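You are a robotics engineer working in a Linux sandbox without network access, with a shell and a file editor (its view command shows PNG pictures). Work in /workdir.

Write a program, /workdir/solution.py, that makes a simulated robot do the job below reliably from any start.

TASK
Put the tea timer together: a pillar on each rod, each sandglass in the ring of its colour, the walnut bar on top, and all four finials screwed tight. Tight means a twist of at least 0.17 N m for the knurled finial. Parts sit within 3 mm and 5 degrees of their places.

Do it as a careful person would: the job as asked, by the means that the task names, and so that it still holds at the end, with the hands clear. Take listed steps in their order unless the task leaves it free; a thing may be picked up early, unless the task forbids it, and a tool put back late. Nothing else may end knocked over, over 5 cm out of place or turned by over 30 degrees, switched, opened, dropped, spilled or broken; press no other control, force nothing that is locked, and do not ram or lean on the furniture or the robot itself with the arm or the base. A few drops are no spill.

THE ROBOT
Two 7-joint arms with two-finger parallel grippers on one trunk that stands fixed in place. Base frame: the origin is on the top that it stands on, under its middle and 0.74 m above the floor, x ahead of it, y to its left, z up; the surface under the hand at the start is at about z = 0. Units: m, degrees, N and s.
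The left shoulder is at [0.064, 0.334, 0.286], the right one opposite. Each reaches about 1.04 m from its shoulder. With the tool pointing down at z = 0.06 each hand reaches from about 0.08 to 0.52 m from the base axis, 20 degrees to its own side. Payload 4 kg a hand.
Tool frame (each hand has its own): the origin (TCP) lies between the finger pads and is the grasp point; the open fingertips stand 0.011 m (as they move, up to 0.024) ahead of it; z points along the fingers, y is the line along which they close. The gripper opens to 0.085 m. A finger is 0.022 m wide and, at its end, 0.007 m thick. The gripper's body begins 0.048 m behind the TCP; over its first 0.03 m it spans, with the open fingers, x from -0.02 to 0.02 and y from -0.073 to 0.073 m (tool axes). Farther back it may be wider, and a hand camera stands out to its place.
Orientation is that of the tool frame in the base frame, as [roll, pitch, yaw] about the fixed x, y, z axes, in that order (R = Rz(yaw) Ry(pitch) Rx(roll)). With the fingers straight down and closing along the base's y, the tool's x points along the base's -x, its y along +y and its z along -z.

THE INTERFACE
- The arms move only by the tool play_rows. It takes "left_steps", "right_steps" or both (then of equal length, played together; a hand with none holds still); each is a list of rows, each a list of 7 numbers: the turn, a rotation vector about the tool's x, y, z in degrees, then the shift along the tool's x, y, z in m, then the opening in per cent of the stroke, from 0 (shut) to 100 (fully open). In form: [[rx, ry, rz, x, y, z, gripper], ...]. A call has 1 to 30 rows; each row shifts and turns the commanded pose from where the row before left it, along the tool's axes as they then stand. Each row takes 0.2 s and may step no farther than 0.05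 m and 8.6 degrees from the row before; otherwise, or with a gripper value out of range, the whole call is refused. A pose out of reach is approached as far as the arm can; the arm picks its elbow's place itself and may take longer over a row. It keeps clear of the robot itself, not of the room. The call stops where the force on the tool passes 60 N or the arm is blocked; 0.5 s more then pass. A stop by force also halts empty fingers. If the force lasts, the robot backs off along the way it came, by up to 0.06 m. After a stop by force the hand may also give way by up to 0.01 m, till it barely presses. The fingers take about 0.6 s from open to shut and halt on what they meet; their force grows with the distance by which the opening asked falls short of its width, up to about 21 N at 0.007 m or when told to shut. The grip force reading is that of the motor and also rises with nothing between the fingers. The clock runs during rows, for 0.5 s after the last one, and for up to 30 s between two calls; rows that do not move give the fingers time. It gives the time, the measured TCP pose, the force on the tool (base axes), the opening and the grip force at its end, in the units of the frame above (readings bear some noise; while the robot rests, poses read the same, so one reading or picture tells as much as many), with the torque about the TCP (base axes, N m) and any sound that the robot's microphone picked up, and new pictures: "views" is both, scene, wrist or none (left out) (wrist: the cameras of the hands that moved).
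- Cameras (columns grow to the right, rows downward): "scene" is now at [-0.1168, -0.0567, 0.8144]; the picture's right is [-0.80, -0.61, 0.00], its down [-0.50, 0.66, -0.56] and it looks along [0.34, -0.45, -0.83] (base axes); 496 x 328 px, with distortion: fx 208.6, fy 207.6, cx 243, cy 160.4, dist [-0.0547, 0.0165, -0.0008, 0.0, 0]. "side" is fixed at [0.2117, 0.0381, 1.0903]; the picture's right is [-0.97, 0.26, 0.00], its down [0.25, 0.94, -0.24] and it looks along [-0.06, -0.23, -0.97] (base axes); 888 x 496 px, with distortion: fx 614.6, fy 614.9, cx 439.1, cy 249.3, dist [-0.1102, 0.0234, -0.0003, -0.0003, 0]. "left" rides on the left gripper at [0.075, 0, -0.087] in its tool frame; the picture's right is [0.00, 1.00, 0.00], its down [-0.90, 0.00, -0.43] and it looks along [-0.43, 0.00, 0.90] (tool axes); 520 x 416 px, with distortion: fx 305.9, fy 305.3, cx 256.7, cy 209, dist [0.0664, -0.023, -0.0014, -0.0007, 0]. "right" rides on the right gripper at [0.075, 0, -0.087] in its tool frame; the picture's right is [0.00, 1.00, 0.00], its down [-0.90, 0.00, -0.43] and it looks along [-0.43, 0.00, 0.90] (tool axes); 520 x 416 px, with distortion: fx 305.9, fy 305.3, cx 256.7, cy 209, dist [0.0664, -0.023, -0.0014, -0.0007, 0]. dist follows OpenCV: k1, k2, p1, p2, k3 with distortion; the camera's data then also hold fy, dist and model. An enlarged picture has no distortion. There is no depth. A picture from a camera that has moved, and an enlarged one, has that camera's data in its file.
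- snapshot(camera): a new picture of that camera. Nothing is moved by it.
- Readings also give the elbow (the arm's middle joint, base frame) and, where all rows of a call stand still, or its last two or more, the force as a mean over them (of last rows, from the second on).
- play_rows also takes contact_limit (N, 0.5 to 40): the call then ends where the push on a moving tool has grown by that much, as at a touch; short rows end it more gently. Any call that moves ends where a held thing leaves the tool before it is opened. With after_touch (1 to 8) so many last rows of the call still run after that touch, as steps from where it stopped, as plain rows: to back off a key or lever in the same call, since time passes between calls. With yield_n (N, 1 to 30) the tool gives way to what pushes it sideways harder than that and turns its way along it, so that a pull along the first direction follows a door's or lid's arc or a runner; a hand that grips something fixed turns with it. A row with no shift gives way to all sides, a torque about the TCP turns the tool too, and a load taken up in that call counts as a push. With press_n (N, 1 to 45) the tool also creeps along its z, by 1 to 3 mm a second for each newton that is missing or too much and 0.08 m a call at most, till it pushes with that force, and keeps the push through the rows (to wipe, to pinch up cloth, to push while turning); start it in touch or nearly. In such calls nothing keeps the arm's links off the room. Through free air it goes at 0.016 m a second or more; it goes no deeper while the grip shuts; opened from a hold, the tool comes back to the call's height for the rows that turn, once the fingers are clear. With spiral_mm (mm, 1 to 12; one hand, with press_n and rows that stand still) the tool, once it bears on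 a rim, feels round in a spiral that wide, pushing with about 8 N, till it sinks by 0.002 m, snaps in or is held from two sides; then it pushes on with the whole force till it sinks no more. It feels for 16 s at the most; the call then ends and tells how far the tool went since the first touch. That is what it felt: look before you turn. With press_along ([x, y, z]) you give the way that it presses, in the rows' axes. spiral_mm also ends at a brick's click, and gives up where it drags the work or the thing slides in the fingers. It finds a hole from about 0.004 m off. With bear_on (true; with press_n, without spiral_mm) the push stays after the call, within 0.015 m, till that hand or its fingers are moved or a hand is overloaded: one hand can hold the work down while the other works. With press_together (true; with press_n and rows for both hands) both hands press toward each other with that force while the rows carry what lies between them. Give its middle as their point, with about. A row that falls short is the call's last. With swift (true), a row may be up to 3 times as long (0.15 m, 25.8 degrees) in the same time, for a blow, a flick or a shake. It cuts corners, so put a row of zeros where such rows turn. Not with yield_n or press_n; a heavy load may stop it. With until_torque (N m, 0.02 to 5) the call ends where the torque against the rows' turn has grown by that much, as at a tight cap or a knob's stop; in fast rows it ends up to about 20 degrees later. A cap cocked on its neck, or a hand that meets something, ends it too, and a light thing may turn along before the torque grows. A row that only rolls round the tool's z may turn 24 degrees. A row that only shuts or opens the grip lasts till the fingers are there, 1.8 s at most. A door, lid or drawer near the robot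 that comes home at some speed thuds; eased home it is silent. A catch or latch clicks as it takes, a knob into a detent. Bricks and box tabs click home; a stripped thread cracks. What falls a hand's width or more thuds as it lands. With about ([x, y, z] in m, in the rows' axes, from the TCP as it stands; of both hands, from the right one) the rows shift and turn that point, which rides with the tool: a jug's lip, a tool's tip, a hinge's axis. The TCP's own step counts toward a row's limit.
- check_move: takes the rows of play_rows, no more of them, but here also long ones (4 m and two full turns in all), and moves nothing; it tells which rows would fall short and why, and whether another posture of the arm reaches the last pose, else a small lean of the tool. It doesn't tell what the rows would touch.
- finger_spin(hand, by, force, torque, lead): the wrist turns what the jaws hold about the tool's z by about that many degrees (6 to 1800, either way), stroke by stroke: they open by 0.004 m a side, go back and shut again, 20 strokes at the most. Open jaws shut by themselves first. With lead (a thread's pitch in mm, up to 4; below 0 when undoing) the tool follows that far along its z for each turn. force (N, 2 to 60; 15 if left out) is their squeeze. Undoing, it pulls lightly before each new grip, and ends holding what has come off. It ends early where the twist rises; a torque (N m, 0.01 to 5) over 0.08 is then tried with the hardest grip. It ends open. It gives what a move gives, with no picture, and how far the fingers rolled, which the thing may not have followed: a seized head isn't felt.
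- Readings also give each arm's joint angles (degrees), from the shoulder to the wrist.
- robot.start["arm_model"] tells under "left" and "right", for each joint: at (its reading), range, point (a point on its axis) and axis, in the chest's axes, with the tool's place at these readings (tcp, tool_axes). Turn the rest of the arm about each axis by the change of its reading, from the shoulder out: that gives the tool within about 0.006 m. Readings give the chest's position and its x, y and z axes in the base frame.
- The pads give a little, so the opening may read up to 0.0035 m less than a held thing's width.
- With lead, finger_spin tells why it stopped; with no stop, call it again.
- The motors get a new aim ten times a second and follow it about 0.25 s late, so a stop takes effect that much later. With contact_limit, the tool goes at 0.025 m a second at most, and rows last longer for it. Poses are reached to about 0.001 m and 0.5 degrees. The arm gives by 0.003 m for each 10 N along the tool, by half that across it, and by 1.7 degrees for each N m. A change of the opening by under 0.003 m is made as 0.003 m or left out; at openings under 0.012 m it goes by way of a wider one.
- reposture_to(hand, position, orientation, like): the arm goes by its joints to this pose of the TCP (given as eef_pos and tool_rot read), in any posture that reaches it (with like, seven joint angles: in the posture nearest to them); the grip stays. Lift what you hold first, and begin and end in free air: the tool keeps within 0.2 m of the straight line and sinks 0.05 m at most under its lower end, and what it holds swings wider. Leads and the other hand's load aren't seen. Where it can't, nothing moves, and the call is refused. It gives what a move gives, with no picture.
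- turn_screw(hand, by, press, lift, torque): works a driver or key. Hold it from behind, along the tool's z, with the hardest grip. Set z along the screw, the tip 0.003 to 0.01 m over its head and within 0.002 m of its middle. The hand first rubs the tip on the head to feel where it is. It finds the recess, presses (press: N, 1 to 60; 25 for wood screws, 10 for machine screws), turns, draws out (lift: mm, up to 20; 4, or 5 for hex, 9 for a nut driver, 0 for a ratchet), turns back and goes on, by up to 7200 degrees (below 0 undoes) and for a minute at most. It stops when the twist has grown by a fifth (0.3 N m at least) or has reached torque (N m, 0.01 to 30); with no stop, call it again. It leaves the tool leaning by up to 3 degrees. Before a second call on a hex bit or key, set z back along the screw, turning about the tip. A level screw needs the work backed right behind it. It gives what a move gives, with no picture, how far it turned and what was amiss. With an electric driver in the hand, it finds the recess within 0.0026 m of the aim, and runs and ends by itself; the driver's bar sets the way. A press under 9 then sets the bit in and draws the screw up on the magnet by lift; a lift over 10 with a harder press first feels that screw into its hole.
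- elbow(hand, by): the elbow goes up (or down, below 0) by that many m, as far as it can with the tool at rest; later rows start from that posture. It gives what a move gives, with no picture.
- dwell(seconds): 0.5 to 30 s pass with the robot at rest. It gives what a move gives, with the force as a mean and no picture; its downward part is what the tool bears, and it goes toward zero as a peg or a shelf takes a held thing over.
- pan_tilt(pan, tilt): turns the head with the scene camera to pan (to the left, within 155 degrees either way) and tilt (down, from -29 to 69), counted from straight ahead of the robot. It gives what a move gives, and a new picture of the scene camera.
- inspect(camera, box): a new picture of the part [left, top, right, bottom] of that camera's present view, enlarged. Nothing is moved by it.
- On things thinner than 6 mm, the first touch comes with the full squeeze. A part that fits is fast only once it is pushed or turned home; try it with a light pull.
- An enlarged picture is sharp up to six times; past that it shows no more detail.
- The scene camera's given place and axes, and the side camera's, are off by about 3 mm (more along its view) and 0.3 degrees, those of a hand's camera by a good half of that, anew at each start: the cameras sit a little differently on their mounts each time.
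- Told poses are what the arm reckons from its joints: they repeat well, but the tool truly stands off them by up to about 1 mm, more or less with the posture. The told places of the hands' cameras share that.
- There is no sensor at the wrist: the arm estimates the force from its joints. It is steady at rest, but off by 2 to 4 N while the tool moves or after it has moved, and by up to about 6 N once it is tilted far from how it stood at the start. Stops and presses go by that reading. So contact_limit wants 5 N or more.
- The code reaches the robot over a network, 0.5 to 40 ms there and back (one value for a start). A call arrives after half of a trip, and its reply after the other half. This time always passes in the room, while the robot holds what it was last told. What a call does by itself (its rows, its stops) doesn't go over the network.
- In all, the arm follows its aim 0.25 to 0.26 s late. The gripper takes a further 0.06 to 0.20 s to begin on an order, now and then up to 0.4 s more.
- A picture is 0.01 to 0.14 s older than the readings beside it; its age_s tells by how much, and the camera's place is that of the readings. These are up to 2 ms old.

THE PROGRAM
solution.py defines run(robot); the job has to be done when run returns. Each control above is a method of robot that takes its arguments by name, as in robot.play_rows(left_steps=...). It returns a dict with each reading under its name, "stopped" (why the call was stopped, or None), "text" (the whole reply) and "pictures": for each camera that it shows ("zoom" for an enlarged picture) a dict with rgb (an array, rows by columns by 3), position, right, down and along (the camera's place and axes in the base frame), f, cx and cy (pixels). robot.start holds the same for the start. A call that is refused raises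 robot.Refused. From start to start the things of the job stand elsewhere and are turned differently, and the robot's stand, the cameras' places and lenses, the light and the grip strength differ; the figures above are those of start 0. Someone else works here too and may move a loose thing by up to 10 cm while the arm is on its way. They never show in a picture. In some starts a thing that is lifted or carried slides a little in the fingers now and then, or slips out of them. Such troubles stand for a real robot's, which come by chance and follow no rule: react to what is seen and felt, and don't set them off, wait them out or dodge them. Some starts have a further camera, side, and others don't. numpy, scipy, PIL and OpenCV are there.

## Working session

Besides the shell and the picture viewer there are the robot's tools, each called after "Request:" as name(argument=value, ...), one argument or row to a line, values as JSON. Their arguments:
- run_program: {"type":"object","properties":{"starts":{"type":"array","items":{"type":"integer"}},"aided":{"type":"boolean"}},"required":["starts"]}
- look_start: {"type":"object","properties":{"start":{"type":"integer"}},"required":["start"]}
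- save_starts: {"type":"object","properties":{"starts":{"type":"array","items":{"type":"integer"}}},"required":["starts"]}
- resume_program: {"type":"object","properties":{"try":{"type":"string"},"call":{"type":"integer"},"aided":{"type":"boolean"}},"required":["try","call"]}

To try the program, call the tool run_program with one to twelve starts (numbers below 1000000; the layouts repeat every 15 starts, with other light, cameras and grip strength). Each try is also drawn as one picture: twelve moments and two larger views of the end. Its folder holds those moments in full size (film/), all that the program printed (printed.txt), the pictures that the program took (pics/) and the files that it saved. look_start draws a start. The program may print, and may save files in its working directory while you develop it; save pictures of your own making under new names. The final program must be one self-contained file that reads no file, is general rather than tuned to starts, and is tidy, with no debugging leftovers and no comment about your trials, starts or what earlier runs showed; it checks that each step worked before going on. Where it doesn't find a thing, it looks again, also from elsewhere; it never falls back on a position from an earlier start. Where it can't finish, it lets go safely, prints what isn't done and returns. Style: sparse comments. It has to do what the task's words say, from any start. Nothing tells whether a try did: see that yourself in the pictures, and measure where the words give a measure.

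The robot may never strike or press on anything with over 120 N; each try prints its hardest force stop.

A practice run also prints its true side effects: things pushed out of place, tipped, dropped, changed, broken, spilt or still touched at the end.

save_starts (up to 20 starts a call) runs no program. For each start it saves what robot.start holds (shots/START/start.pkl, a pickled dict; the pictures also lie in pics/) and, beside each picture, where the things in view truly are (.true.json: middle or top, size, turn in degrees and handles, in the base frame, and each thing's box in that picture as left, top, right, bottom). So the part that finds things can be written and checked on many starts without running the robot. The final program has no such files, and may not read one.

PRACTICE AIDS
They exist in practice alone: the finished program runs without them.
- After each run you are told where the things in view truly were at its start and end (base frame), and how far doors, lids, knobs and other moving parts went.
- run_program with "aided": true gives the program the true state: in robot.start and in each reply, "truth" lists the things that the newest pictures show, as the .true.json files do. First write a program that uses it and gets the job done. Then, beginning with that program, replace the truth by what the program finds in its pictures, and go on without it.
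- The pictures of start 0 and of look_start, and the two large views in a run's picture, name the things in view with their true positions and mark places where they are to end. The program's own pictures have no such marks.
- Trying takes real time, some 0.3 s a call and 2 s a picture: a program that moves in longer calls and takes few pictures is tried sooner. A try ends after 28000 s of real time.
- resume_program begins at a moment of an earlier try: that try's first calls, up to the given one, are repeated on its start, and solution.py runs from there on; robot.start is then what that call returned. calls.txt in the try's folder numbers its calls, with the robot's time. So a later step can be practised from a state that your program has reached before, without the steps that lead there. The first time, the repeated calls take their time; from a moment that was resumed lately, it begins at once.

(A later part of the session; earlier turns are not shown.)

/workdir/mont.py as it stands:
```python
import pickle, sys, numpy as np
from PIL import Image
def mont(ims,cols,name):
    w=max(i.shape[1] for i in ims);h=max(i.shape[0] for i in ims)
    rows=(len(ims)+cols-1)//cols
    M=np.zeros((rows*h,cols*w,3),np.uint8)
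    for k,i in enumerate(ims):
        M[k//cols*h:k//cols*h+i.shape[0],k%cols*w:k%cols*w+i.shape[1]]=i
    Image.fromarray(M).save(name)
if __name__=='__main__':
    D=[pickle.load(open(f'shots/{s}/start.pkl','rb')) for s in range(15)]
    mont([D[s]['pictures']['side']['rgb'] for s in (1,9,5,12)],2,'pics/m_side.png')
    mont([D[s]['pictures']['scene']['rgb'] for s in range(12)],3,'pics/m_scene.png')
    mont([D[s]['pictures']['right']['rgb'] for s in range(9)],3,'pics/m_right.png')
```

```bash
cd /workdir; cat dv.py lib.py fake.py; ls runs
```

```text
"""dev viewer: load(dir) -> list of shots; V(x) -> View; TH(x) -> things"""
from lib import *
def load(d): return pickle.load(open((d if d.startswith('/') else f'/workdir/runs/{d}')+'/shots.pkl','rb'))
def V(x): return View(dict(x['pic'],rgb=cv2.imdecode(x['png'],1)[...,::-1]),x['balls'],x['solids'],x['gain'],x['correction'])
def TH(x): return [Thing(k,p,c) for k,p,c in x['things']]
def save(ims,cols=2,out='pics/a.png'):
    h=max(i.shape[0] for i in ims); w=max(i.shape[1] for i in ims); rows=-(-len(ims)//cols); M=np.zeros((rows*h,cols*w,3),np.uint8)
    for k,i in enumerate(ims): M[k//cols*h:k//cols*h+i.shape[0],k%cols*w:k%cols*w+i.shape[1]]=i
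    Image.fromarray(M).save('/workdir/'+out)
if __name__=='__main__':
    S=load(sys.argv[1]); ims=[]
    for a in sys.argv[2:]:
        mode=a.lstrip('0123456789-'); x=S[int(a[:len(a)-len(mode)])]; v=V(x)
        im=classes(v) if 'c' in mode else np.clip(v.rgb,0,255).astype(np.uint8) if 'r' in mode else draw(v,TH(x),k=2 if 'z' in mode else 1)
        if im.shape[1]>1100: im=cv2.resize(im,None,fx=1040/im.shape[1],fy=1040/im.shape[1],interpolation=cv2.INTER_AREA)
        ims.append(cv2.putText(np.ascontiguousarray(im),f"{a} {x['tag']} {x['camera']}",(4,14),0,.45,(255,255,0),1))
    save(ims,min(len(ims),3 if ims[0].shape[1]<600 else 2))
import glob,pickle,json,re,sys,time
_src=''.join(open(f).read() for f in sorted(glob.glob('/workdir/src/*.py')))
open('/tmp/_all.py','w').write(_src)
exec(compile(_src,'/tmp/_all.py','exec'))
np.set_printoptions(precision=4,suppress=True,linewidth=170)
def start(s): return pickle.load(open(f'/workdir/shots/{s}/start.pkl','rb'))
from PIL import Image
from mont import mont
def shots(d):
    S=pickle.load(open(f'/workdir/runs/{d}/shots.pkl','rb'))
    F=sorted((f for f in glob.glob(f'/workdir/runs/{d}/pics/*.png') if '/000_' not in f),key=lambda f:int(f.split('/')[-1].split('_')[0]))
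    for f,x in zip(F,S):
        for c,p in x['pic'].items():
            assert f.endswith(c+'.png'); x['file']=f; x['p']=p
    return S
def pic(x):
    return dict(x['p'],rgb=np.array(Image.open(x['file']).convert('RGB')))
def from_truth(t):
    n=t['name']; p=frame((*t['centre'][:2],t['foot_top_z'][0]),turn(2,np.radians(t['yaw'])))
    if n=='brass pillar': return Thing('pillar',p)
    if 'sandglass' in n: return Thing('glass',p,n.split()[0])
    if 'finial' in n: return Thing('finial',p)
    if 'top bar' in n: return Thing('bar',p)
    if 'timer base' in n: return Thing('base',p)
    if n=='pillar holder': return Thing('holder',p@frame(rot=turn(2,np.pi/2)))
    if n=='bar rest': return Thing('rest',p)
def draw(view,things,solids=None,k=1):
    im=np.clip(view.rgb,0,255).astype(np.uint8); im=cv2.resize(im,None,fx=k,fy=k,interpolation=cv2.INTER_CUBIC)
    for t in things:
        if t.kind=='rest': continue
        m=Match(view,t,[s for o in (things if solids is None else solids) if o is not t and not(o.kind==t.kind and np.linalg.norm(o.at-t.at)<.012) for s in solids_of(o)],0)
        sup=(m.merits*np.exp(-.5*(m.offsets/max(.9,.0005*m.scale))**2)).max(1,initial=0)
        for (u,v),q,c in zip(m.pixels,sup,m.crease): cv2.circle(im,(int(((u+.5)*k-.5)*8),int(((v+.5)*k-.5)*8)),6,(0,255,255) if q>.5 and c else (0,255,0) if q>.5 else (255,0,255) if q>.15 else (255,0,0),-1,cv2.LINE_AA,3)
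    return im
def tool_of(r,h): return frame(r[h+'_eef_pos'],Rotation.from_euler('xyz',r[h+'_tool_rot'],degrees=True).as_matrix())
_G=np.stack(np.meshgrid(np.arange(0.0,0.5,0.01),np.arange(-0.6,0.5,0.01),[0]),-1).reshape(-1,3)
def mkview(p,cam,reading,arms,gain=None,corr=np.eye(4)):
    balls=[MAST[:-1]]; sol=list(TRUNK_SOLIDS)
    for a in arms:
        b=a.body(a.joints(reading),hand_balls(reading[a.name+'_finger_gap'])); balls+=[a.column]
        if a.name==cam: sol+=hand_solids(tool_of(reading,cam),reading[cam+'_finger_gap']); balls+=[b[0]]
        else: balls+=list(b)
    balls=np.concatenate(balls)
    if gain is None:
        gain=balance(p['rgb'])
    v=View(p,balls,sol,gain,corr); v.gain=gain; return v
class Run:
    def __init__(s,d):
        s.S=shots(d); n=int(d.split('start')[1]); s.st=start(n%15); s.arms=[Arm(h,s.st) for h in('left','right')]; s.gain={}
        for c in ('left','right','scene','side'):
            X=[x for x in s.S if x['args']['camera']==c][:12]
            s.gain[c]=np.median([balance(np.array(Image.open(f).convert('RGB'))) for f in glob.glob(f'/workdir/runs/{d}/pics/000_{c}.png')+[x['file'] for x in X if x['control']!='inspect']],0)
    def view(s,x,corr=np.eye(4)): c=x['args']['camera']; return mkview(pic(x),c,x['reading'],s.arms,s.gain[c],corr)
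    def things(s,x): return [t for t in map(from_truth,x['truth']) if t]
def layout(s):
    s%=15; T={}
    for f in glob.glob(f'/workdir/shots/{s}/pics/*.true.json'):
        for t in json.load(open(f))['things']: T[(t['name'],tuple(t['centre']))]=t
    out=[t for t in map(from_truth,T.values()) if t and t.kind not in('base','holder','rest')]
    P=[t for t in out if t.kind=='pillar']; bar=[t for t in out if t.kind=='bar'][0]
    b={1:(.16,.005,-90),8:(.16,.005,-90),11:(.16,.005,-90),13:(.16,.005,-90),9:(.16,-.095,-90)}.get(s,(.251,-.308,-45))
    return [Thing('base',frame((b[0],b[1],0),turn(2,np.radians(b[2])))),Thing('holder',frame(np.mean([t.at for t in P],0)*[1,1,0],P[0].pose[:3,:3]@turn(2,np.pi/2))),Thing('rest',shifted(bar.pose,-.014*UP))]+out
def classes(v):
    col={'red':(255,0,0),'walnut':(120,60,20),'wood':(0,150,200),'brass':(255,130,0),'yellow':(255,255,0),'green':(0,220,0),'table':(70,70,70)}
    im=np.zeros(v.rgb.shape)
    for h in ('table','wood','walnut','brass','yellow','red','green'):
        t=v.tinted(h)[...,None]; im=im*(1-t)+t*col[h]
    return im.astype(np.uint8)
# crude offline smoke test: a robot that only serves the start's pictures and follows rows exactly
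import sys,pickle,os
os.makedirs('/tmp/fk',exist_ok=True); os.chdir('/tmp/fk')
exec(compile(open('/workdir/solution.py').read(),'/workdir/solution.py','exec'))
st=pickle.load(open(f'/workdir/shots/{sys.argv[1]}/start.pkl','rb'))
class R:
    start=st
    class Refused(Exception): pass
    def snapshot(s,camera): return dict(text='',pictures={camera:st['pictures'][camera]})
    def inspect(s,camera,box):
        p=st['pictures'][camera]; K=np.array([[p['f'],0,p['cx']],[0,p['fy'],p['cy']],[0,0,1]]); z=496/(box[2]-box[0])
        N=np.array([[p['f']*z,0,(p['cx']-box[0])*z],[0,p['f']*z,(p['cy']-box[1])*z],[0,0,1]])
        m=cv2.initUndistortRectifyMap(K,np.array(p['dist']),None,N,(496,328),cv2.CV_32FC1)
        q={k:v for k,v in p.items() if k not in('fy','dist')}; q.update(rgb=cv2.remap(p['rgb'],*m,cv2.INTER_CUBIC),f=N[0,0],cx=N[0,2],cy=N[1,2]); return dict(text='',pictures={'zoom':q})
    def __getattr__(s,n):
        def f(**a): raise SystemExit(n)
        return f
run(R())
002_start1
003_start1
004_start1
005_start1
006_start1
006_start8
006_start9
007_start0
007_start1
007_start13
007_start2
007_start7
007_start9
008_start1
009_start1
010_start1
011_start0
011_start1
011_start9
012_start1
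013_start0
013_start1
013_start2
013_start9
014_start0
015_start0
016_start0
017_start0
```

```bash
cd /workdir && cat solution.py | head -120; for r in 014 015 016 017; do echo == $r; ls runs/${r}_start0; cat runs/${r}_start0/printed.txt | head -70 | cut -c1-220; done
```

```text
import numpy as np
from scipy.spatial.transform import Rotation as R
L=open('log.txt','w')
def log(*a): print(*a,file=L,flush=True)
def run(robot):
    S={'r':robot.start}
    def fin():
        T=robot.snapshot(camera='right')['truth']
        return [t for t in T if 'finial' in t['name'] and t['centre'][2]>0.1][0]['yaw']
    def rows(rs,**k): S['r']=robot.play_rows(right_steps=rs,**k); return S['r']
    def shift(d):
        M=R.from_euler('xyz',S['r']['right_tool_rot'],degrees=True).as_matrix(); rows([[0,0,0,*(M.T@np.array(d)).tolist(),45]])
    def stroke(step=20,n=4):
        rows([[0,0,0,0,0,0,0]]); r=rows([[0,0,step,0,0,0,0]]*n); a=step*n; k=int(a/23)+1
        rows([[0,0,0,0,0,0,45]]+[[0,0,-a/k,0,0,0,45]]*k)
        return f"{fin():.0f}(z{r['right_eef_pos'][2]*1e3:.1f} g{r['right_finger_gap']*1e3:.1f} F{r['right_ft_force'][2]} T{r['right_torque'][2]})"
    def undo(step=20,n=4):
        a=step*n; k=int(a/23)+1
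        rows([[0,0,a/k,0,0,0,45]]*k); rows([[0,0,0,0,0,0,0]]); r=rows([[0,0,-step,0,0,0,0]]*n); rows([[0,0,0,0,0,0,45]])
        return f"{fin():.0f}(z{r['right_eef_pos'][2]*1e3:.1f} T{r['right_torque'][2]})"
    shift([0,0,0.002])
    log('tighten',[stroke() for _ in range(3)])
    log('undo',[undo() for _ in range(3)])
    log('tighten',[stroke() for _ in range(4)])
    shift([0,0,-0.0045]); log('pressed',[stroke() for _ in range(4)])
    shift([0,0,0.0045]); log('clear',[stroke() for _ in range(1)])
    log('undo',[undo() for _ in range(4)])
    log('tighten',[stroke() for _ in range(3)])
== 014
calls.txt
film
film.png
log.txt
pics
printed.txt
solution.py
== 015
calls.txt
film
film.png
log.txt
pics
printed.txt
solution.py
Traceback (most recent call last):
  File "solution.py", line 33, in run
    rows([[0,0,0,0,0,0,0]]); r=rows([[0,0,50,0,0,0,0]]*2,swift=True) if k else rows([[0,0,24,0,0,0,0]]*5); show('swift',r)
                               ~~~~^^^^^^^^^^^^^^^^^^^^^^^^^^^^^^^^^
  File "solution.py", line 10, in rows
    def rows(rs,**k): return robot.play_rows(right_steps=rs,**k)
                             ~~~~~~~~~~~~~~~^^^^^^^^^^^^^^^^^^^^
Refused: row 1 steps farther than a row can; nothing moved
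== 016
calls.txt
film
film.png
log.txt
pics
printed.txt
solution.py
== 017
calls.txt
film
film.png
log.txt
pics
printed.txt
solution.py
```

```bash
cd /workdir && cat fs.py; python3 fs.py 013_start1 013_start2 013_start9 | cut -c1-200 | head -120
```

```text
import re,sys
for d in sys.argv[1:]:
    print(d); t0=0; out=''
    for l in open(f'runs/{d}/log.txt'):
        m=re.match(r'\s*(\d+) (\w+) (\w) ([\d.]+) \[(.*?)\]',l)
        if '> screw' in l: print(out); out=l.strip()[2:]+' '
        if not m: continue
        t=float(m[4])
        if m[2]=='finger_spin':
            r=re.search(r'rolled: ([-\d.]+)',l); s=re.search(r'strokes: (\d+)',l); tq=re.search(r"'torque': ([\d.]+)",l); by=re.search(r"'by': ([\d.]+)",l)
            st=re.search(r"stopped[^']*",l)
            out+=f"{m[3]}{float(r[1]):.0f}/{s[1]}/{t-t0:.0f}s"+(f"[{tq[1]} {st[0][-22:]}]" if st else '')+' '
        t0=t
    print(out)
013_start1

013_start2

screw(slot(finial,0.09)) r160/2/9s r160/2/9s r160/2/9s r160/2/9s r160/2/9s r160/2/9s r160/2/9s r160/2/9s r160/2/9s r160/2/9s r160/2/9s r160/2/9s r160/2/9s r66/3/16s[0.22 o the torque asked for] r160/2
screw(slot(finial,0.03)) r140/2/8s r140/2/8s r140/2/8s r140/2/8s r140/2/8s r140/2/8s r140/2/8s r140/2/8s r140/2/8s r140/2/8s r140/2/8s r140/2/8s r140/2/8s r140/2/8s r140/2/8s r140/2/10s r140/3/18s r14
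screw(slot(finial,-0.03)) l140/2/8s l140/2/8s l140/2/8s l140/2/8s l140/2/8s l140/2/8s l140/2/8s l140/2/8s l140/2/8s l140/2/8s l140/2/8s l140/2/8s l140/2/8s l140/2/8s l140/2/8s l140/2/8s l2/2/12s[0.22 
screw(slot(finial,-0.09)) l140/2/8s l140/2/15s l140/2/15s l140/2/15s l140/2/15s l140/2/15s l140/2/15s l140/2/16s l140/2/15s l140/2/15s l140/2/15s l140/2/15s l140/2/15s l140/2/15s l140/2/15s l68/3/22s[
screw(slot(finial,-0.09)) l15/2/13s[0.22 o the torque asked for] l130/2/9s l130/2/17s l130/2/17s l130/2/9s l130/2/17s l130/2/17s l130/2/17s l130/2/12s l130/2/18s l130/2/17s l130/2/12s l130/2/10s l130/
013_start9

screw(slot(finial,-0.09)) l160/2/9s l160/2/9s l160/2/15s l160/2/15s l160/2/9s l160/2/9s l160/2/16s l160/2/15s l160/2/15s l160/2/15s l160/2/15s l160/2/15s l160/2/15s l79/3/21s[0.22 o the torque asked f
screw(slot(finial,0.03)) l160/2/9s l160/2/16s l160/2/16s l160/2/16s l160/2/9s l160/2/15s l160/2/15s l160/2/15s l160/2/9s l160/2/16s l160/2/16s l160/2/16s l160/2/15s l72/3/14s[0.22 o the torque asked f
screw(slot(finial,-0.03)) l150/2/9s l150/2/15s l150/2/9s l150/2/15s l150/2/15s l150/2/9s l150/2/9s l150/2/15s l150/2/15s l150/2/9s l150/2/15s l150/2/15s l150/2/15s l150/2/8s l69/3/22s[0.22 o the torqu
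```

```bash
cd /workdir && for r in 014 015 016 017; do echo == $r; cat runs/${r}_start0/log.txt | cut -c1-420 | head -60; done
```

```text
== 014
[{'name': 'knurled finial', 'centre': [0.315, -0.372, 0.136], 'size': [0.025, 0.025, 0.026], 'yaw': 27.0, 'tilt': 0, 'foot_top_z': [0.123, 0.149]}] [{'name': 'marble timer base', 'centre': [0.251, -0.308, 0.067], 'size': [0.23, 0.08, 0.133], 'yaw': -45.0, 'tilt': 0, 'foot_top_z': [0.0, 0.134]}]
start 600.7 [0.3162, -0.3706, 0.1487] 70.8 F [0.9, 1.2, -1.5] T -0.15 gap 0.0379 gf 0.2   ((27.0, [0.315, -0.372, 0.136]), -45.0)
shut 601.8 [0.3157, -0.3706, 0.1487] 70.8 F [-0.8, 1.8, -1.0] T -0.12 gap 0.0248 gf 21.3   ((27.0, [0.315, -0.372, 0.136]), -45.0)
turn0 602.5 [0.3159, -0.3707, 0.1487] 63.0 F [-2.7, 2.8, -1.6] T -0.04 gap 0.0248 gf 20.5   ((20.0, [0.315, -0.372, 0.136]), -45.0)
turn1 603.2 [0.316, -0.3708, 0.1486] 55.2 F [-2.2, 1.8, -0.4] T -0.07 gap 0.0248 gf 20.9   ((12.0, [0.315, -0.372, 0.136]), -45.0)
turn2 604.0 [0.3161, -0.3709, 0.1486] 47.0 F [-0.2, -0.5, -1.5] T -0.11 gap 0.0248 gf 20.7   ((4.0, [0.315, -0.372, 0.136]), -45.0)
turn3 604.7 [0.3162, -0.371, 0.1486] 39.0 F [0.1, -0.3, -2.6] T -0.03 gap 0.0248 gf 20.8   ((-4.0, [0.315, -0.372, 0.136]), -45.0)
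turn4 605.4 [0.3163, -0.3711, 0.1486] 30.9 F [1.0, -0.2, -1.0] T -0.04 gap 0.0248 gf 21.1   ((-13.0, [0.315, -0.372, 0.136]), -45.0)
turn5 606.1 [0.3166, -0.3711, 0.1486] 22.8 F [0.6, -0.7, -1.6] T 0.01 gap 0.0248 gf 20.9   ((-21.0, [0.315, -0.372, 0.136]), -45.0)
turn6 606.9 [0.3167, -0.3713, 0.1485] 14.8 F [0.7, 0.0, -1.2] T 0.1 gap 0.0248 gf 21.1   ((-29.0, [0.315, -0.372, 0.136]), -45.0)
turn7 607.6 [0.3168, -0.3714, 0.1485] 7.1 F [0.6, -1.7, -1.6] T 0.06 gap 0.0248 gf 20.9   ((-36.0, [0.315, -0.372, 0.136]), -45.0)
turn8 608.3 [0.3168, -0.3716, 0.1485] -1.0 F [-0.1, -0.1, -0.1] T 0.0 gap 0.0248 gf 20.9   ((-44.0, [0.315, -0.372, 0.136]), -45.0)
turn9 609.0 [0.3164, -0.3716, 0.1484] -8.8 F [-0.1, -0.6, -0.9] T 0.2 gap 0.0248 gf 20.7   ((-48.0, [0.315, -0.372, 0.135]), -45.0)
turn10 609.7 [0.3163, -0.3719, 0.1484] -17.1 F [0.2, -1.2, 0.0] T 0.35 gap 0.0248 gf 20.9   ((-51.0, [0.315, -0.372, 0.135]), -45.0)
turn11 610.5 [0.3165, -0.372, 0.1484] -25.0 F [0.8, -2.6, -1.8] T 0.12 gap 0.0248 gf 20.5   ((-52.0, [0.315, -0.372, 0.135]), -45.0)
turn12 611.2 [0.3161, -0.3719, 0.1482] -33.1 F [-1.0, -3.0, -1.0] T 0.1 gap 0.0248 gf 20.6   ((-53.0, [0.315, -0.372, 0.135]), -45.0)
turn13 611.9 [0.3162, -0.372, 0.1481] -41.0 F [1.0, -4.0, -1.0] T 0.09 gap 0.0248 gf 20.5   ((-54.0, [0.315, -0.372, 0.135]), -45.0)
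turn14 612.7 [0.3158, -0.3716, 0.1483] -49.1 F [-3.1, -1.3, 0.1] T 0.19 gap 0.0248 gf 21.0   ((-54.0, [0.315, -0.372, 0.135]), -45.0)
turn15 613.5 [0.3156, -0.3717, 0.1483] -57.0 F [-1.2, -1.6, -0.9] T 0.08 gap 0.0248 gf 20.7   ((-54.0, [0.315, -0.372, 0.135]), -45.0)
turn16 614.3 [0.3155, -0.3714, 0.1485] -65.2 F [-1.6, -1.6, -1.3] T -0.09 gap 0.0248 gf 20.4   ((-54.0, [0.315, -0.372, 0.135]), -45.0)
turn17 615.0 [0.3156, -0.3714, 0.1484] -73.2 F [-2.5, -0.5, 0.1] T 0.07 gap 0.0248 gf 20.6   ((-54.0, [0.315, -0.372, 0.135]), -45.0)
turn18 615.7 [0.3155, -0.3714, 0.1484] -81.0 F [-1.9, -1.3, -1.0] T 0.01 gap 0.0248 gf 20.8   ((-54.0, [0.315, -0.372, 0.135]), -45.0)
turn19 616.4 [0.3154, -0.3707, 0.1479] -89.1 F [-1.6, 1.9, -1.4] T 0.1 gap 0.0248 gf 20.4   ((-54.0, [0.315, -0.372, 0.135]), -45.0)
open 617.3 [0.316, -0.3707, 0.1481] -89.1 F [-0.4, 0.4, -1.8] T -0.01 gap 0.0379 gf 0.1   ((-54.0, [0.315, -0.372, 0.135]), -45.0)
back 620.0 [0.3161, -0.3705, 0.1479] 71.0 F [-0.5, 0.8, -0.9] T -0.07 gap 0.0379 gf 0.0   ((-54.0, [0.315, -0.372, 0.135]), -45.0)
shut 621.1 [0.3155, -0.3709, 0.1483] 70.9 F [-2.6, 1.4, -0.2] T 0.11 gap 0.0248 gf 20.8   ((-54.0, [0.315, -0.372, 0.135]), -45.0)
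fast0 622.8 [0.3163, -0.3712, 0.1475] 30.9 F [2.3, -1.4, -2.8] T -0.07 gap 0.0248 gf 20.2   ((-57.0, [0.315, -0.372, 0.135]), -45.0)
fast1 623.8 [0.3159, -0.3714, 0.1482] -9.0 F [1.2, -3.4, -2.2] T 0.23 gap 0.0248 gf 20.3   ((-57.0, [0.315, -0.372, 0.135]), -45.0)
fast2 624.9 [0.3155, -0.3714, 0.149] -49.2 F [-1.3, -2.5, -1.1] T 0.08 gap 0.0248 gf 21.1   ((-57.0, [0.315, -0.372, 0.135]), -45.0)
fast3 626.7 [0.3155, -0.371, 0.1491] -89.0 F [-2.8, -1.9, 2.3] T 0.1 gap 0.0248 gf 21.0   ((-57.0, [0.315, -0.372, 0.135]), -45.0)
open 628.1 [0.3155, -0.371, 0.1491] -89.0 F [-0.1, 0.3, -0.7] T 0.09 gap 0.0379 gf 0.1   ((-57.0, [0.315, -0.372, 0.135]), -45.0)
back 630.7 [0.3163, -0.3714, 0.1482] 70.9 F [-0.5, 0.4, -1.6] T 0.08 gap 0.0379 gf 0.1   ((-57.0, [0.315, -0.372, 0.135]), -45.0)
spin0.12 643.3 [0.3155, -0.3716, 0.1481] 67.3 F [0.3, 0.6, -1.9] T 0.11 gap 0.0379 gf 0.1 t the wrist rose to the torque asked for 2.0 ((-57.0, [0.315, -0.372, 0.135]), -45.0)
spin0.17 657.6 [0.3156, -0.3714, 0.1476] 55.9 F [1.0, 0.1, -1.8] T -0.02 gap 0.0379 gf 0.0 t the wrist rose to the torque asked for 12.0 ((-57.0, [0.315, -0.372, 0.135]), -45.0)
spin0.19 674.2 [0.3159, -0.3709, 0.1477] 50.1 F [-1.7, 0.1, -3.6] T -0.11 gap 0.0379 gf 0.1  40.0 ((-57.0, [0.314, -0.372, 0.135]), -45.0)
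spin0.21 690.8 [0.3163, -0.3713, 0.1477] 31.5 F [-0.1, -0.3, -2.1] T -0.02 gap 0.0384 gf 0.1  40.0 ((-57.0, [0.314, -0.372, 0.135]), -45.0)
until0.12 693.5 [0.3157, -0.3706, 0.1476] 68.4 F [-2.3, 0.9, -1.4] T -0.14 gap 0.0248 gf 19.8 e commanded pose is now the measured one  ((-57.0, [0.314, -0.372, 0.135]), -45.0)
until0.16 697.2 [0.3158, -0.3706, 0.1475] 67.5 F [-0.2, 0.3, -1.1] T 0.03 gap 0.0248 gf 20.4 e commanded pose is now the measured one  ((-57.0, [0.314, -0.372, 0.135]), -45.0)
until0.2 702.8 [0.3161, -0.3714, 0.1472] 21.0 F [2.5, -1.5, -2.6] T 0.24 gap 0.0248 gf 20.7   ((-59.0, [0.314, -0.372, 0.135]), -45.0)
shut 706.0 [0.3156, -0.3707, 0.1478] 70.5 F [-1.2, 0.8, -0.1] T -0.02 gap 0.0248 gf 21.1   ((-59.0, [0.314, -0.372, 0.135]), -45.0)
undo0 706.7 [0.3155, -0.3706, 0.1478] 74.2 F [-0.9, 1.8, -1.5] T -0.14 gap 0.0248 gf 20.5   ((-59.0, [0.314, -0.372, 0.135]), -45.0)
undo1 707.4 [0.3154, -0.3708, 0.1478] 78.2 F [-0.9, 1.2, -1.0] T -0.1 gap 0.0248 gf 21.0   ((-59.0, [0.314, -0.372, 0.135]), -45.0)
undo2 708.1 [0.3154, -0.3705, 0.1479] 82.2 F [-0.9, 1.7, -1.7] T -0.03 gap 0.0248 gf 20.7   ((-59.0, [0.314, -0.372, 0.135]), -45.0)
undo3 708.9 [0.3151, -0.3711, 0.1479] 86.4 F [-2.0, 2.7, -1.0] T 0.07 gap 0.0248 gf 20.0   ((-59.0, [0.314, -0.372, 0.135]), -45.0)
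undo4 709.7 [0.3152, -0.3706, 0.1479] 90.4 F [-3.3, 2.1, -1.8] T 0.02 gap 0.0248 gf 20.4   ((-59.0, [0.314, -0.372, 0.135]), -45.0)
undo5 710.4 [0.3151, -0.3711, 0.1479] 94.4 F [-3.8, 2.1, -1.5] T -0.08 gap 0.0248 gf 20.0   ((-59.0, [0.314, -0.372, 0.135]), -45.0)
undo6 711.1 [0.315, -0.3706, 0.1479] 98.3 F [-3.7, 0.4, -1.8] T -0.09 gap 0.0248 gf 20.9   ((-59.0, [0.314, -0.372, 0.135]), -45.0)
undo7 711.9 [0.3151, -0.3713, 0.1479] 102.4 F [-2.9, 0.1, -2.1] T -0.25 gap 0.0248 gf 20.5   ((-58.0, [0.314, -0.372, 0.135]), -45.0)
undo8 712.7 [0.3148, -0.3709, 0.1479] 106.6 F [-5.2, 1.5, -1.1] T -0.11 gap 0.0248 gf 20.2   ((-58.0, [0.314, -0.372, 0.135]), -45.0)
undo9 713.4 [0.3149, -0.3711, 0.1479] 110.0 F [-3.0, -0.3, -1.2] T -0.08 gap 0.0248 gf 21.3   ((-58.0, [0.314, -0.372, 0.135]), -45.0)
== 015
free 0.03 [7, 2, 3]
free 0.06 [4, 63, 55]
free 0.09 [15, 5, 140]
free 0.12 [7, 29, 13]
free 0.16 [127, 18, 140]
weak2 658.6 z 0.147 yaw 10.5 Fz -1.2 T -0.1 gap 0.0379 gf 0.1  120.0 3 (-54.0, 0.135)
weak4 681.0 z 0.1473 yaw -47.7 Fz -0.9 T -0.08 gap 0.0379 gf 0.0  120.0 4 (-69.0, 0.135)
weak8 704.5 z 0.1473 yaw -46.8 Fz -2.2 T 0.0 gap 0.0379 gf 0.1  120.0 4 (-74.0, 0.135)
weak15 728.4 z 0.1475 yaw -48.3 Fz -1.6 T 0.05 gap 0.0379 gf 0.0  120.0 4 (-77.0, 0.135)
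up 731.0 z 0.155 yaw 71.0 Fz -3.3 T 0.02 gap 0.0379 gf 0.1    (-77.0, 0.135)
shut 732.2 z 0.1554 yaw 71.0 Fz -2.8 T -0.05 gap 0.0248 gf 20.2    (-77.0, 0.135)
push0 732.9 z 0.1553 yaw 71.0 Fz 0.7 T 0.01 gap 0.0248 gf 21.3    
push1 733.6 z 0.1553 yaw 71.1 Fz 3.7 T 0.01 gap 0.0248 gf 20.9    
push2 734.3 z 0.1553 yaw 71.1 Fz 6.1 T 0.02 gap 0.0248 gf 21.1    
push3 735.0 z 0.1552 yaw 71.1 Fz 8.4 T 0.02 gap 0.0248 gf 20.9    
push4 735.7 z 0.1539 yaw 71.1 Fz 9.2 T 0.04 gap 0.0248 gf 20.8    
push5 736.4 z 0.153 yaw 71.1 Fz 9.5 T 0.06 gap 0.0248 gf 20.3    
push6 737.1 z 0.1516 yaw 71.0 Fz 10.2 T -0.03 gap 0.0248 gf 20.7    
push7 737.8 z 0.1506 yaw 71.0 Fz 10.3 T -0.01 gap 0.0248 gf 20.5    
push8 738.5 z 0.1505 yaw 71.0 Fz 10.3 T 0.0 gap 0.0248 gf 20.7    
push9 739.2 z 0.1493 yaw 71.0 Fz 11.0 T 0.01 gap 0.0248 gf 20.9    
push10 739.9 z 0.1483 yaw 70.9 Fz 10.9 T 0.01 gap 0.0248 gf 21.0    
open 741.3 z 0.1483 yaw 70.9 Fz -0.9 T 0.01 gap 0.0379 gf 0.0    
home 742.0 z 0.1481 yaw 70.9 Fz -1.2 T -0.04 gap 0.0379 gf 0.0    (-77.0, 0.135)
until0.12/5 743.8 z 0.1481 yaw 67.8 Fz -1.2 T -0.1 gap 0.0248 gf 21.3 STOP   (-77.0, 0.135)
until0.16/5 747.5 z 0.1479 yaw 68.1 Fz -0.6 T -0.18 gap 0.0248 gf 20.6 STOP   (-77.0, 0.135)
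until0.2/5 751.5 z 0.1478 yaw 68.1 Fz -1.6 T -0.12 gap 0.0248 gf 20.8 STOP   (-77.0, 0.135)
until0.24/5 755.4 z 0.148 yaw 65.8 Fz -1.5 T -0.05 gap 0.0248 gf 20.8 STOP   (-77.0, 0.135)
until0.3/5 763.5 z 0.1475 yaw -29.0 Fz -1.9 T 0.14 gap 0.0252 gf 21.1    (-77.0, 0.135)
until0.12/20 768.0 z 0.1476 yaw 69.2 Fz -2.9 T -0.03 gap 0.0248 gf 20.4 STOP   (-77.0, 0.135)
until0.16/20 773.0 z 0.1474 yaw -29.6 Fz -1.2 T 0.19 gap 0.0248 gf 20.6    (-82.0, 0.135)
until0.2/20 777.9 z 0.1474 yaw 56.9 Fz -0.2 T -0.05 gap 0.0248 gf 20.6 STOP   (-83.0, 0.135)
until0.24/20 783.3 z 0.1476 yaw -29.4 Fz -1.7 T 0.07 gap 0.0252 gf 20.7    (-85.0, 0.136)
until0.3/20 789.4 z 0.1473 yaw 34.1 Fz -0.1 T -0.27 gap 0.0248 gf 21.2 STOP   (-87.0, 0.135)
swift 794.4 z 0.1478 yaw -49.5 Fz -1.1 T 0.21 gap 0.0252 gf 20.9    (-89.0, 0.136)
== 016
z+2 ['-47(z149.1 g24.8 F[2, -2, -2] T0.07)', '-56(z150.0 g24.8 F[1, -2, -1] T0.14)', '-57(z149.8 g24.8 F[0, -2, -2] T0.0)', '-57(z150.2 g24.8 F[0, -4, -1] T0.22)']
z+2 x+2 ['-57(z149.8 g24.8 F[0, -4, -3] T0.09)', '-57(z149.8 g24.8 F[1, -3, -2] T0.26)', '-58(z150.0 g24.8 F[-1, -4, -1] T0.08)']
z+2 y+2 ['-58(z150.7 g24.8 F[0, -5, 0] T0.29)', '-58(z150.5 g24.8 F[1, -7, -2] T0.1)', '-58(z150.5 g24.8 F[3, -6, -1] T0.07)']
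z0 ['-58(z147.7 g24.8 F[2, -3, -2] T0.23)', '-59(z147.9 g24.8 F[1, -2, -1] T0.0)', '-59(z148.0 g24.8 F[0, -3, -1] T0.03)']
z-1 ['-68(z147.4 g24.8 F[0, -1, -1] T0.24)', '-73(z147.4 g24.8 F[-1, -3, -3] T0.17)', '-76(z147.3 g24.8 F[1, -2, -2] T0.14)']
z-2 ['-81(z147.0 g24.8 F[1, -2, -1] T0.18)', '-84(z146.8 g24.8 F[1, -2, -2] T0.12)', '-87(z147.1 g24.8 F[0, -3, -2] T0.13)']
z-3 ['-89(z147.0 g24.8 F[2, -1, 1] T0.09)', '-90(z146.8 g24.8 F[2, -3, 0] T0.16)', '-92(z146.8 g24.8 F[-1, -2, 2] T0.14)']
spin 0.19 13.0 2 the twist at the wrist rose to the torque asked for -92.0 [0.316, -0.3714, 0.1475]
spin 0.22 60.0 1 None -92.0 [0.3163, -0.372, 0.1474]
== 017
tighten ['-47(z149.1 g24.8 F-2.0 T0.07)', '-56(z150.0 g24.8 F-0.9 T0.15)', '-56(z149.9 g24.8 F-1.6 T-0.02)']
undo ['15(z151.4 T-0.02)', '95(z151.1 T0.16)', '175(z150.8 T0.06)']
tighten ['96(z149.7 g24.8 F-2.0 T0.19)', '16(z149.4 g24.8 F-0.9 T0.03)', '-55(z150.1 g24.8 F-1.8 T0.3)', '-57(z149.9 g24.8 F-1.4 T0.08)']
pressed ['-73(z146.8 g24.8 F0.8 T0.15)', '-80(z146.9 g24.8 F0.7 T0.12)', '-83(z146.8 g24.8 F0.0 T0.16)', '-87(z147.1 g24.8 F1.8 T0.06)']
clear ['-87(z150.0 g24.8 F-1.7 T-0.11)']
undo ['-86(z151.8 T-0.19)', '-86(z152.1 T-0.05)', '-86(z152.3 T-0.07)', '-86(z152.1 T0.01)']
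tighten ['-86(z149.9 g24.8 F-2.9 T0.14)', '-86(z149.9 g24.8 F-1.9 T0.24)', '-86(z150.0 g24.8 F-2.6 T0.02)']
```

```bash
cd /workdir && python3 fs.py 013_start0 013_start2 013_start9 | sed 's/[rl]1[0-9][0-9]\/2\/[0-9]*s /./g'; cat runs/014_start0/solution.py | head -60
```

```text
013_start0

screw(slot(finial,0.09)) .............r160/4/21s ......
screw(slot(finial,0.09)) ....................
screw(slot(finial,0.09)) r28/2/13s[0.22 o the torque asked for] .r160/3/20s ..................
screw(slot(finial,0.09)) .r160/3/18s r160/3/21s .r160/3/20s r160/3/17s .......r76/2/17s[0.22 o the torque asked for] ....................
013_start2

screw(slot(finial,0.09)) .............r66/3/16s[0.22 o the torque asked for] ...........r160/4/21s .r28/2/13s[0.28 o the torque asked for] 
screw(slot(finial,0.03)) ................r140/3/18s r140/3/22s r140/3/20s r140/3/17s r12/2/13s[0.22 o the torque asked for] ....r140/3/19s .....r140/3/17s r140/3/16s r140/3/19s ..r28/2/13s[0.28 o the torque asked for] 
screw(slot(finial,-0.03)) ................l2/2/12s[0.22 o the torque asked for] ....l140/3/18s ....l140/3/20s ...l140/3/21s .l34/2/14s[0.28 o the torque asked for] 
screw(slot(finial,-0.09)) ...............l68/3/22s[0.22 o the torque asked for] .l140/4/26s .............l140/4/26s .....l140/4/26s .
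screw(slot(finial,-0.09)) l15/2/13s[0.22 o the torque asked for] ........................
013_start9

screw(slot(finial,-0.09)) .............l79/3/21s[0.22 o the torque asked for] l1/2/12s[0.28 o the torque asked for] 
screw(slot(finial,0.03)) .............l72/3/14s[0.22 o the torque asked for] l9/3/20s[0.28 o the torque asked for] 
screw(slot(finial,-0.03)) ..............l69/3/22s[0.22 o the torque asked for] ..l2/2/11s[0.28 o the torque asked for] 
import numpy as np
L=open('log.txt','w')
def log(*a): print(*a,file=L,flush=True)
def run(robot):
    def fin():
        r=robot.snapshot(camera='right'); T=r['truth']; T=T['things'] if isinstance(T,dict) else T
        f=[t for t in T if 'finial' in t['name'] and t['centre'][2]>0.1]; b=[t for t in T if 'timer base' in t['name']]
        if not hasattr(fin,'x'): fin.x=1; log(f,b)
        return (f[0]['yaw'],f[0]['centre']) if f else None, b[0]['yaw'] if b else None
    def show(tag,r): log(tag,r['time_s'],r['right_eef_pos'],r['right_tool_rot'][2],'F',r['right_ft_force'],'T',r['right_torque'][2],'gap',r['right_finger_gap'],'gf',r['right_gripper_force'],(r['stopped'] or '')[-40:],r.get('fingers rolled',''),fin())
    def rows(rs,**k): return robot.play_rows(right_steps=rs,**k)
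    show('start',robot.start)
    show('shut',rows([[0,0,0,0,0,0,0]]))
    for i in range(20): show(f'turn{i}',rows([[0,0,8,0,0,0.00002,0]]))
    show('open',rows([[0,0,0,0,0,0,45]]))
    show('back',rows([[0,0,-160/7,0,0,0,45]]*7))
    show('shut',rows([[0,0,0,0,0,0,0]]))
    for i in range(4): show(f'fast{i}',rows([[0,0,20,0,0,0,0]]*2))
    show('open',rows([[0,0,0,0,0,0,45]]))
    show('back',rows([[0,0,-160/7,0,0,0,45]]*7))
    y0=robot.start['right_tool_rot'][2]
    for tq in (0.12,0.17,0.19,0.21):
        r=robot.finger_spin(hand='right',by=40,torque=tq,force=60); show(f'spin{tq}',r)
        d=(y0-r['right_tool_rot'][2]+60)%360-60; n=int(abs(d)/22)+1
        rows([[0,0,-d/n,0,0,0,45]]*n)
    for tq in (0.12,0.16,0.2):
        rows([[0,0,0,0,0,0,0]]); r=rows([[0,0,5,0,0,0,0]]*10,until_torque=tq); show(f'until{tq}',r)
        r=rows([[0,0,0,0,0,0,45]]); d=(y0-r['right_tool_rot'][2]+60)%360-60; n=int(abs(d)/22)+1
        rows([[0,0,-d/n,0,0,0,45]]*n)
    show('shut',rows([[0,0,0,0,0,0,0]]))
    for i in range(10): show(f'undo{i}',rows([[0,0,-4,0,0,0,0]]))
    rows([[0,0,0,0,0,0,45]])
```

```bash
cd /workdir && grep -n "choose\|EVENT\|> put\|> take\|missing" runs/013_start9/log.txt | cut -c1-230 | tail -50; cat tplan.py | head -40
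```

```text
420:    EVENT jam yellow sandglass 5.2
436:> choose((slot(bar,0)))
437:< choose = (<walnut bar [ 0.2936 -0.3008  0.014 ] tilt 0.0 yaw 92.2 sc 0.92/1.00>, plan(left,cost 0.3,lean 0), slot(bar,0), None)
438:> take(<walnut bar [ 0.2936 -0.3008  0.014 ] tilt 0.0 yaw 92.2 sc 0.92/1.00>, plan(left,cost 0.3,lean 0))
471:> put(left, slot(bar,0), None)
497:> choose((slot(finial,-0.09), slot(finial,-0.03), slot(finial,0.03), slot(finial,0.09)))
498:< choose = (<finial [ 0.0645 -0.1885 -0.    ] tilt 0.0 yaw 0.0 sc 0.82/1.00>, plan(left,cost 1.6,lean 10), slot(finial,-0.09), None) [1.1s]
499:> take(<finial [ 0.0645 -0.1885 -0.    ] tilt 0.0 yaw 0.0 sc 0.82/1.00>, plan(left,cost 1.6,lean 10))
518:> put(left, slot(finial,-0.09), None)
617:> choose((slot(finial,-0.03), slot(finial,0.03), slot(finial,0.09)))
618:< choose = (<finial [ 0.0208 -0.2597  0.    ] tilt 0.0 yaw -0.0 sc 0.73/1.00>, plan(right,cost 9.3,lean 40), slot(finial,0.09), None) [1.8s]
619:> take(<finial [ 0.0208 -0.2597  0.    ] tilt 0.0 yaw -0.0 sc 0.73/1.00>, plan(right,cost 9.3,lean 40))
644:> put(right, slot(finial,0.09), None)
662:  EVENT Trouble the base is not where it was
667:    > put(right, None, [ 0.26 -0.14  0.  ])
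696:    missing [] clutter 0 [0.3s]
698:    missing [] clutter 1176 [0.2s]
700:    missing [] clutter 1917 [0.1s]
704:    missing [] clutter 3880 [0.2s]
705:> choose((slot(finial,-0.03), slot(finial,0.03), slot(finial,0.09)))
706:< choose = (<finial [ 0.2609 -0.1405  0.    ] tilt 0.0 yaw 90.1 sc 0.73/1.00>, plan(left,cost 1.2,lean 0), slot(finial,0.03), None) [1.1s]
707:> take(<finial [ 0.2609 -0.1405  0.    ] tilt 0.0 yaw 90.1 sc 0.73/1.00>, plan(left,cost 1.2,lean 0))
728:> put(left, slot(finial,0.03), None)
831:> choose((slot(finial,-0.03), slot(finial,0.09)))
832:< choose = (<finial [ 0.0695 -0.2557 -0.    ] tilt 0.0 yaw -0.0 sc 0.73/1.00>, plan(right,cost 15.8,lean 50), slot(finial,-0.03), None) [1.0s]
833:> take(<finial [ 0.0695 -0.2557 -0.    ] tilt 0.0 yaw -0.0 sc 0.73/1.00>, plan(right,cost 15.8,lean 50))
851:> choose((slot(finial,-0.03), slot(finial,0.09)))
852:< choose = (<finial [ 0.0671 -0.2551 -0.    ] tilt 0.0 yaw -0.0 sc 0.73/1.00>, plan(right,cost 13.3,lean 40), slot(finial,0.09), None)
853:> take(<finial [ 0.0671 -0.2551 -0.    ] tilt 0.0 yaw -0.0 sc 0.73/1.00>, plan(right,cost 13.3,lean 40))
869:> put(right, slot(finial,0.09), None)
884:  EVENT Trouble the base is not where it was
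889:    > put(right, None, [ 0.06 -0.18  0.  ])
916:    missing [] clutter 0 [0.2s]
918:    missing [] clutter 1146 [0.1s]
920:    missing [] clutter 2680 [0.1s]
923:    missing [] clutter 2680 [0.1s]
924:> choose((slot(finial,-0.03), slot(finial,0.09)))
925:< choose = (<finial [ 0.0607 -0.1789  0.    ] tilt 0.0 yaw 90.1 sc 0.73/1.00>, plan(left,cost 1.5,lean 0), slot(finial,-0.03), None)
926:> take(<finial [ 0.0607 -0.1789  0.    ] tilt 0.0 yaw 90.1 sc 0.73/1.00>, plan(left,cost 1.5,lean 0))
950:> put(left, slot(finial,-0.03), None)
1080:> choose((slot(finial,0.09)))
1081:< choose raised Trouble('no way was found to bring a finial to its place')
1082:EVENT Trouble no way was found to bring a finial to its place
1091:    missing [] clutter 271 [0.3s]
1093:    missing [] clutter 2956 [0.2s]
1095:    missing [] clutter 2935 [0.1s]
1097:    missing [] clutter 2905 [0.1s]
1098:> choose((slot(finial,0.09)))
1099:< choose raised Trouble('no way was found to bring a finial to its place')
1100:EVENT Trouble no way was found to bring a finial to its place
from lib import *
def desc(p):
    if p is None: return '-'
    t=p.pick.poses[-1]; return f"{p.arm.name[0]}{np.degrees(np.arcsin(t[2,0]))*-1:.0f}:{p.cost:.1f}"
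if __name__=='__main__':
  for s in range(15):
    st=start(s); arms=[Arm(h,st) for h in('left','right')]
    S=Space(arms,st); S.things=layout(s); S.widen(S.things); base=S.things[0].pose
    t0=time.time(); out=f'{s}'
    for kind in ('pillar','glass','bar','finial'):
        line=[]
        ts=[t for t in S.things if t.kind==kind]
        for t in ts:
            goals={'pillar':[base@frame((x,0,SLAB[2])) for x in RODS],'glass':[base@frame((RINGS.get(t.colour,0),0,0.018))],'bar':[base@frame((0,0,BAR_SEAT))],'finial':[base@frame((x,0,THREAD_START)) for x in RODS]}[kind]
            pl=S.transfers(t,goals,kind=='finial')
            txt=' '.join(map(desc,pl)) if kind=='finial' else desc(min(pl,key=lambda p:p.cost if p else 99))
            if all(p is None for p in pl) : txt='relay '+desc(S.transfers(t,[base@frame((0.0,0.13,0))])[0])
            line.append(txt)
        for i,t in enumerate(ts):
            t.pose={'pillar':base@frame((RODS[i],0,SLAB[2])),'glass':base@frame((RINGS.get(t.colour,0),0,0.018)),'bar':base@frame((0,0,BAR_SEAT)),'finial':t.pose}[kind]
        out+=' '+kind[0].upper()+' '+'|'.join(line)
    print(out,'t',round(time.time()-t0,1))
```

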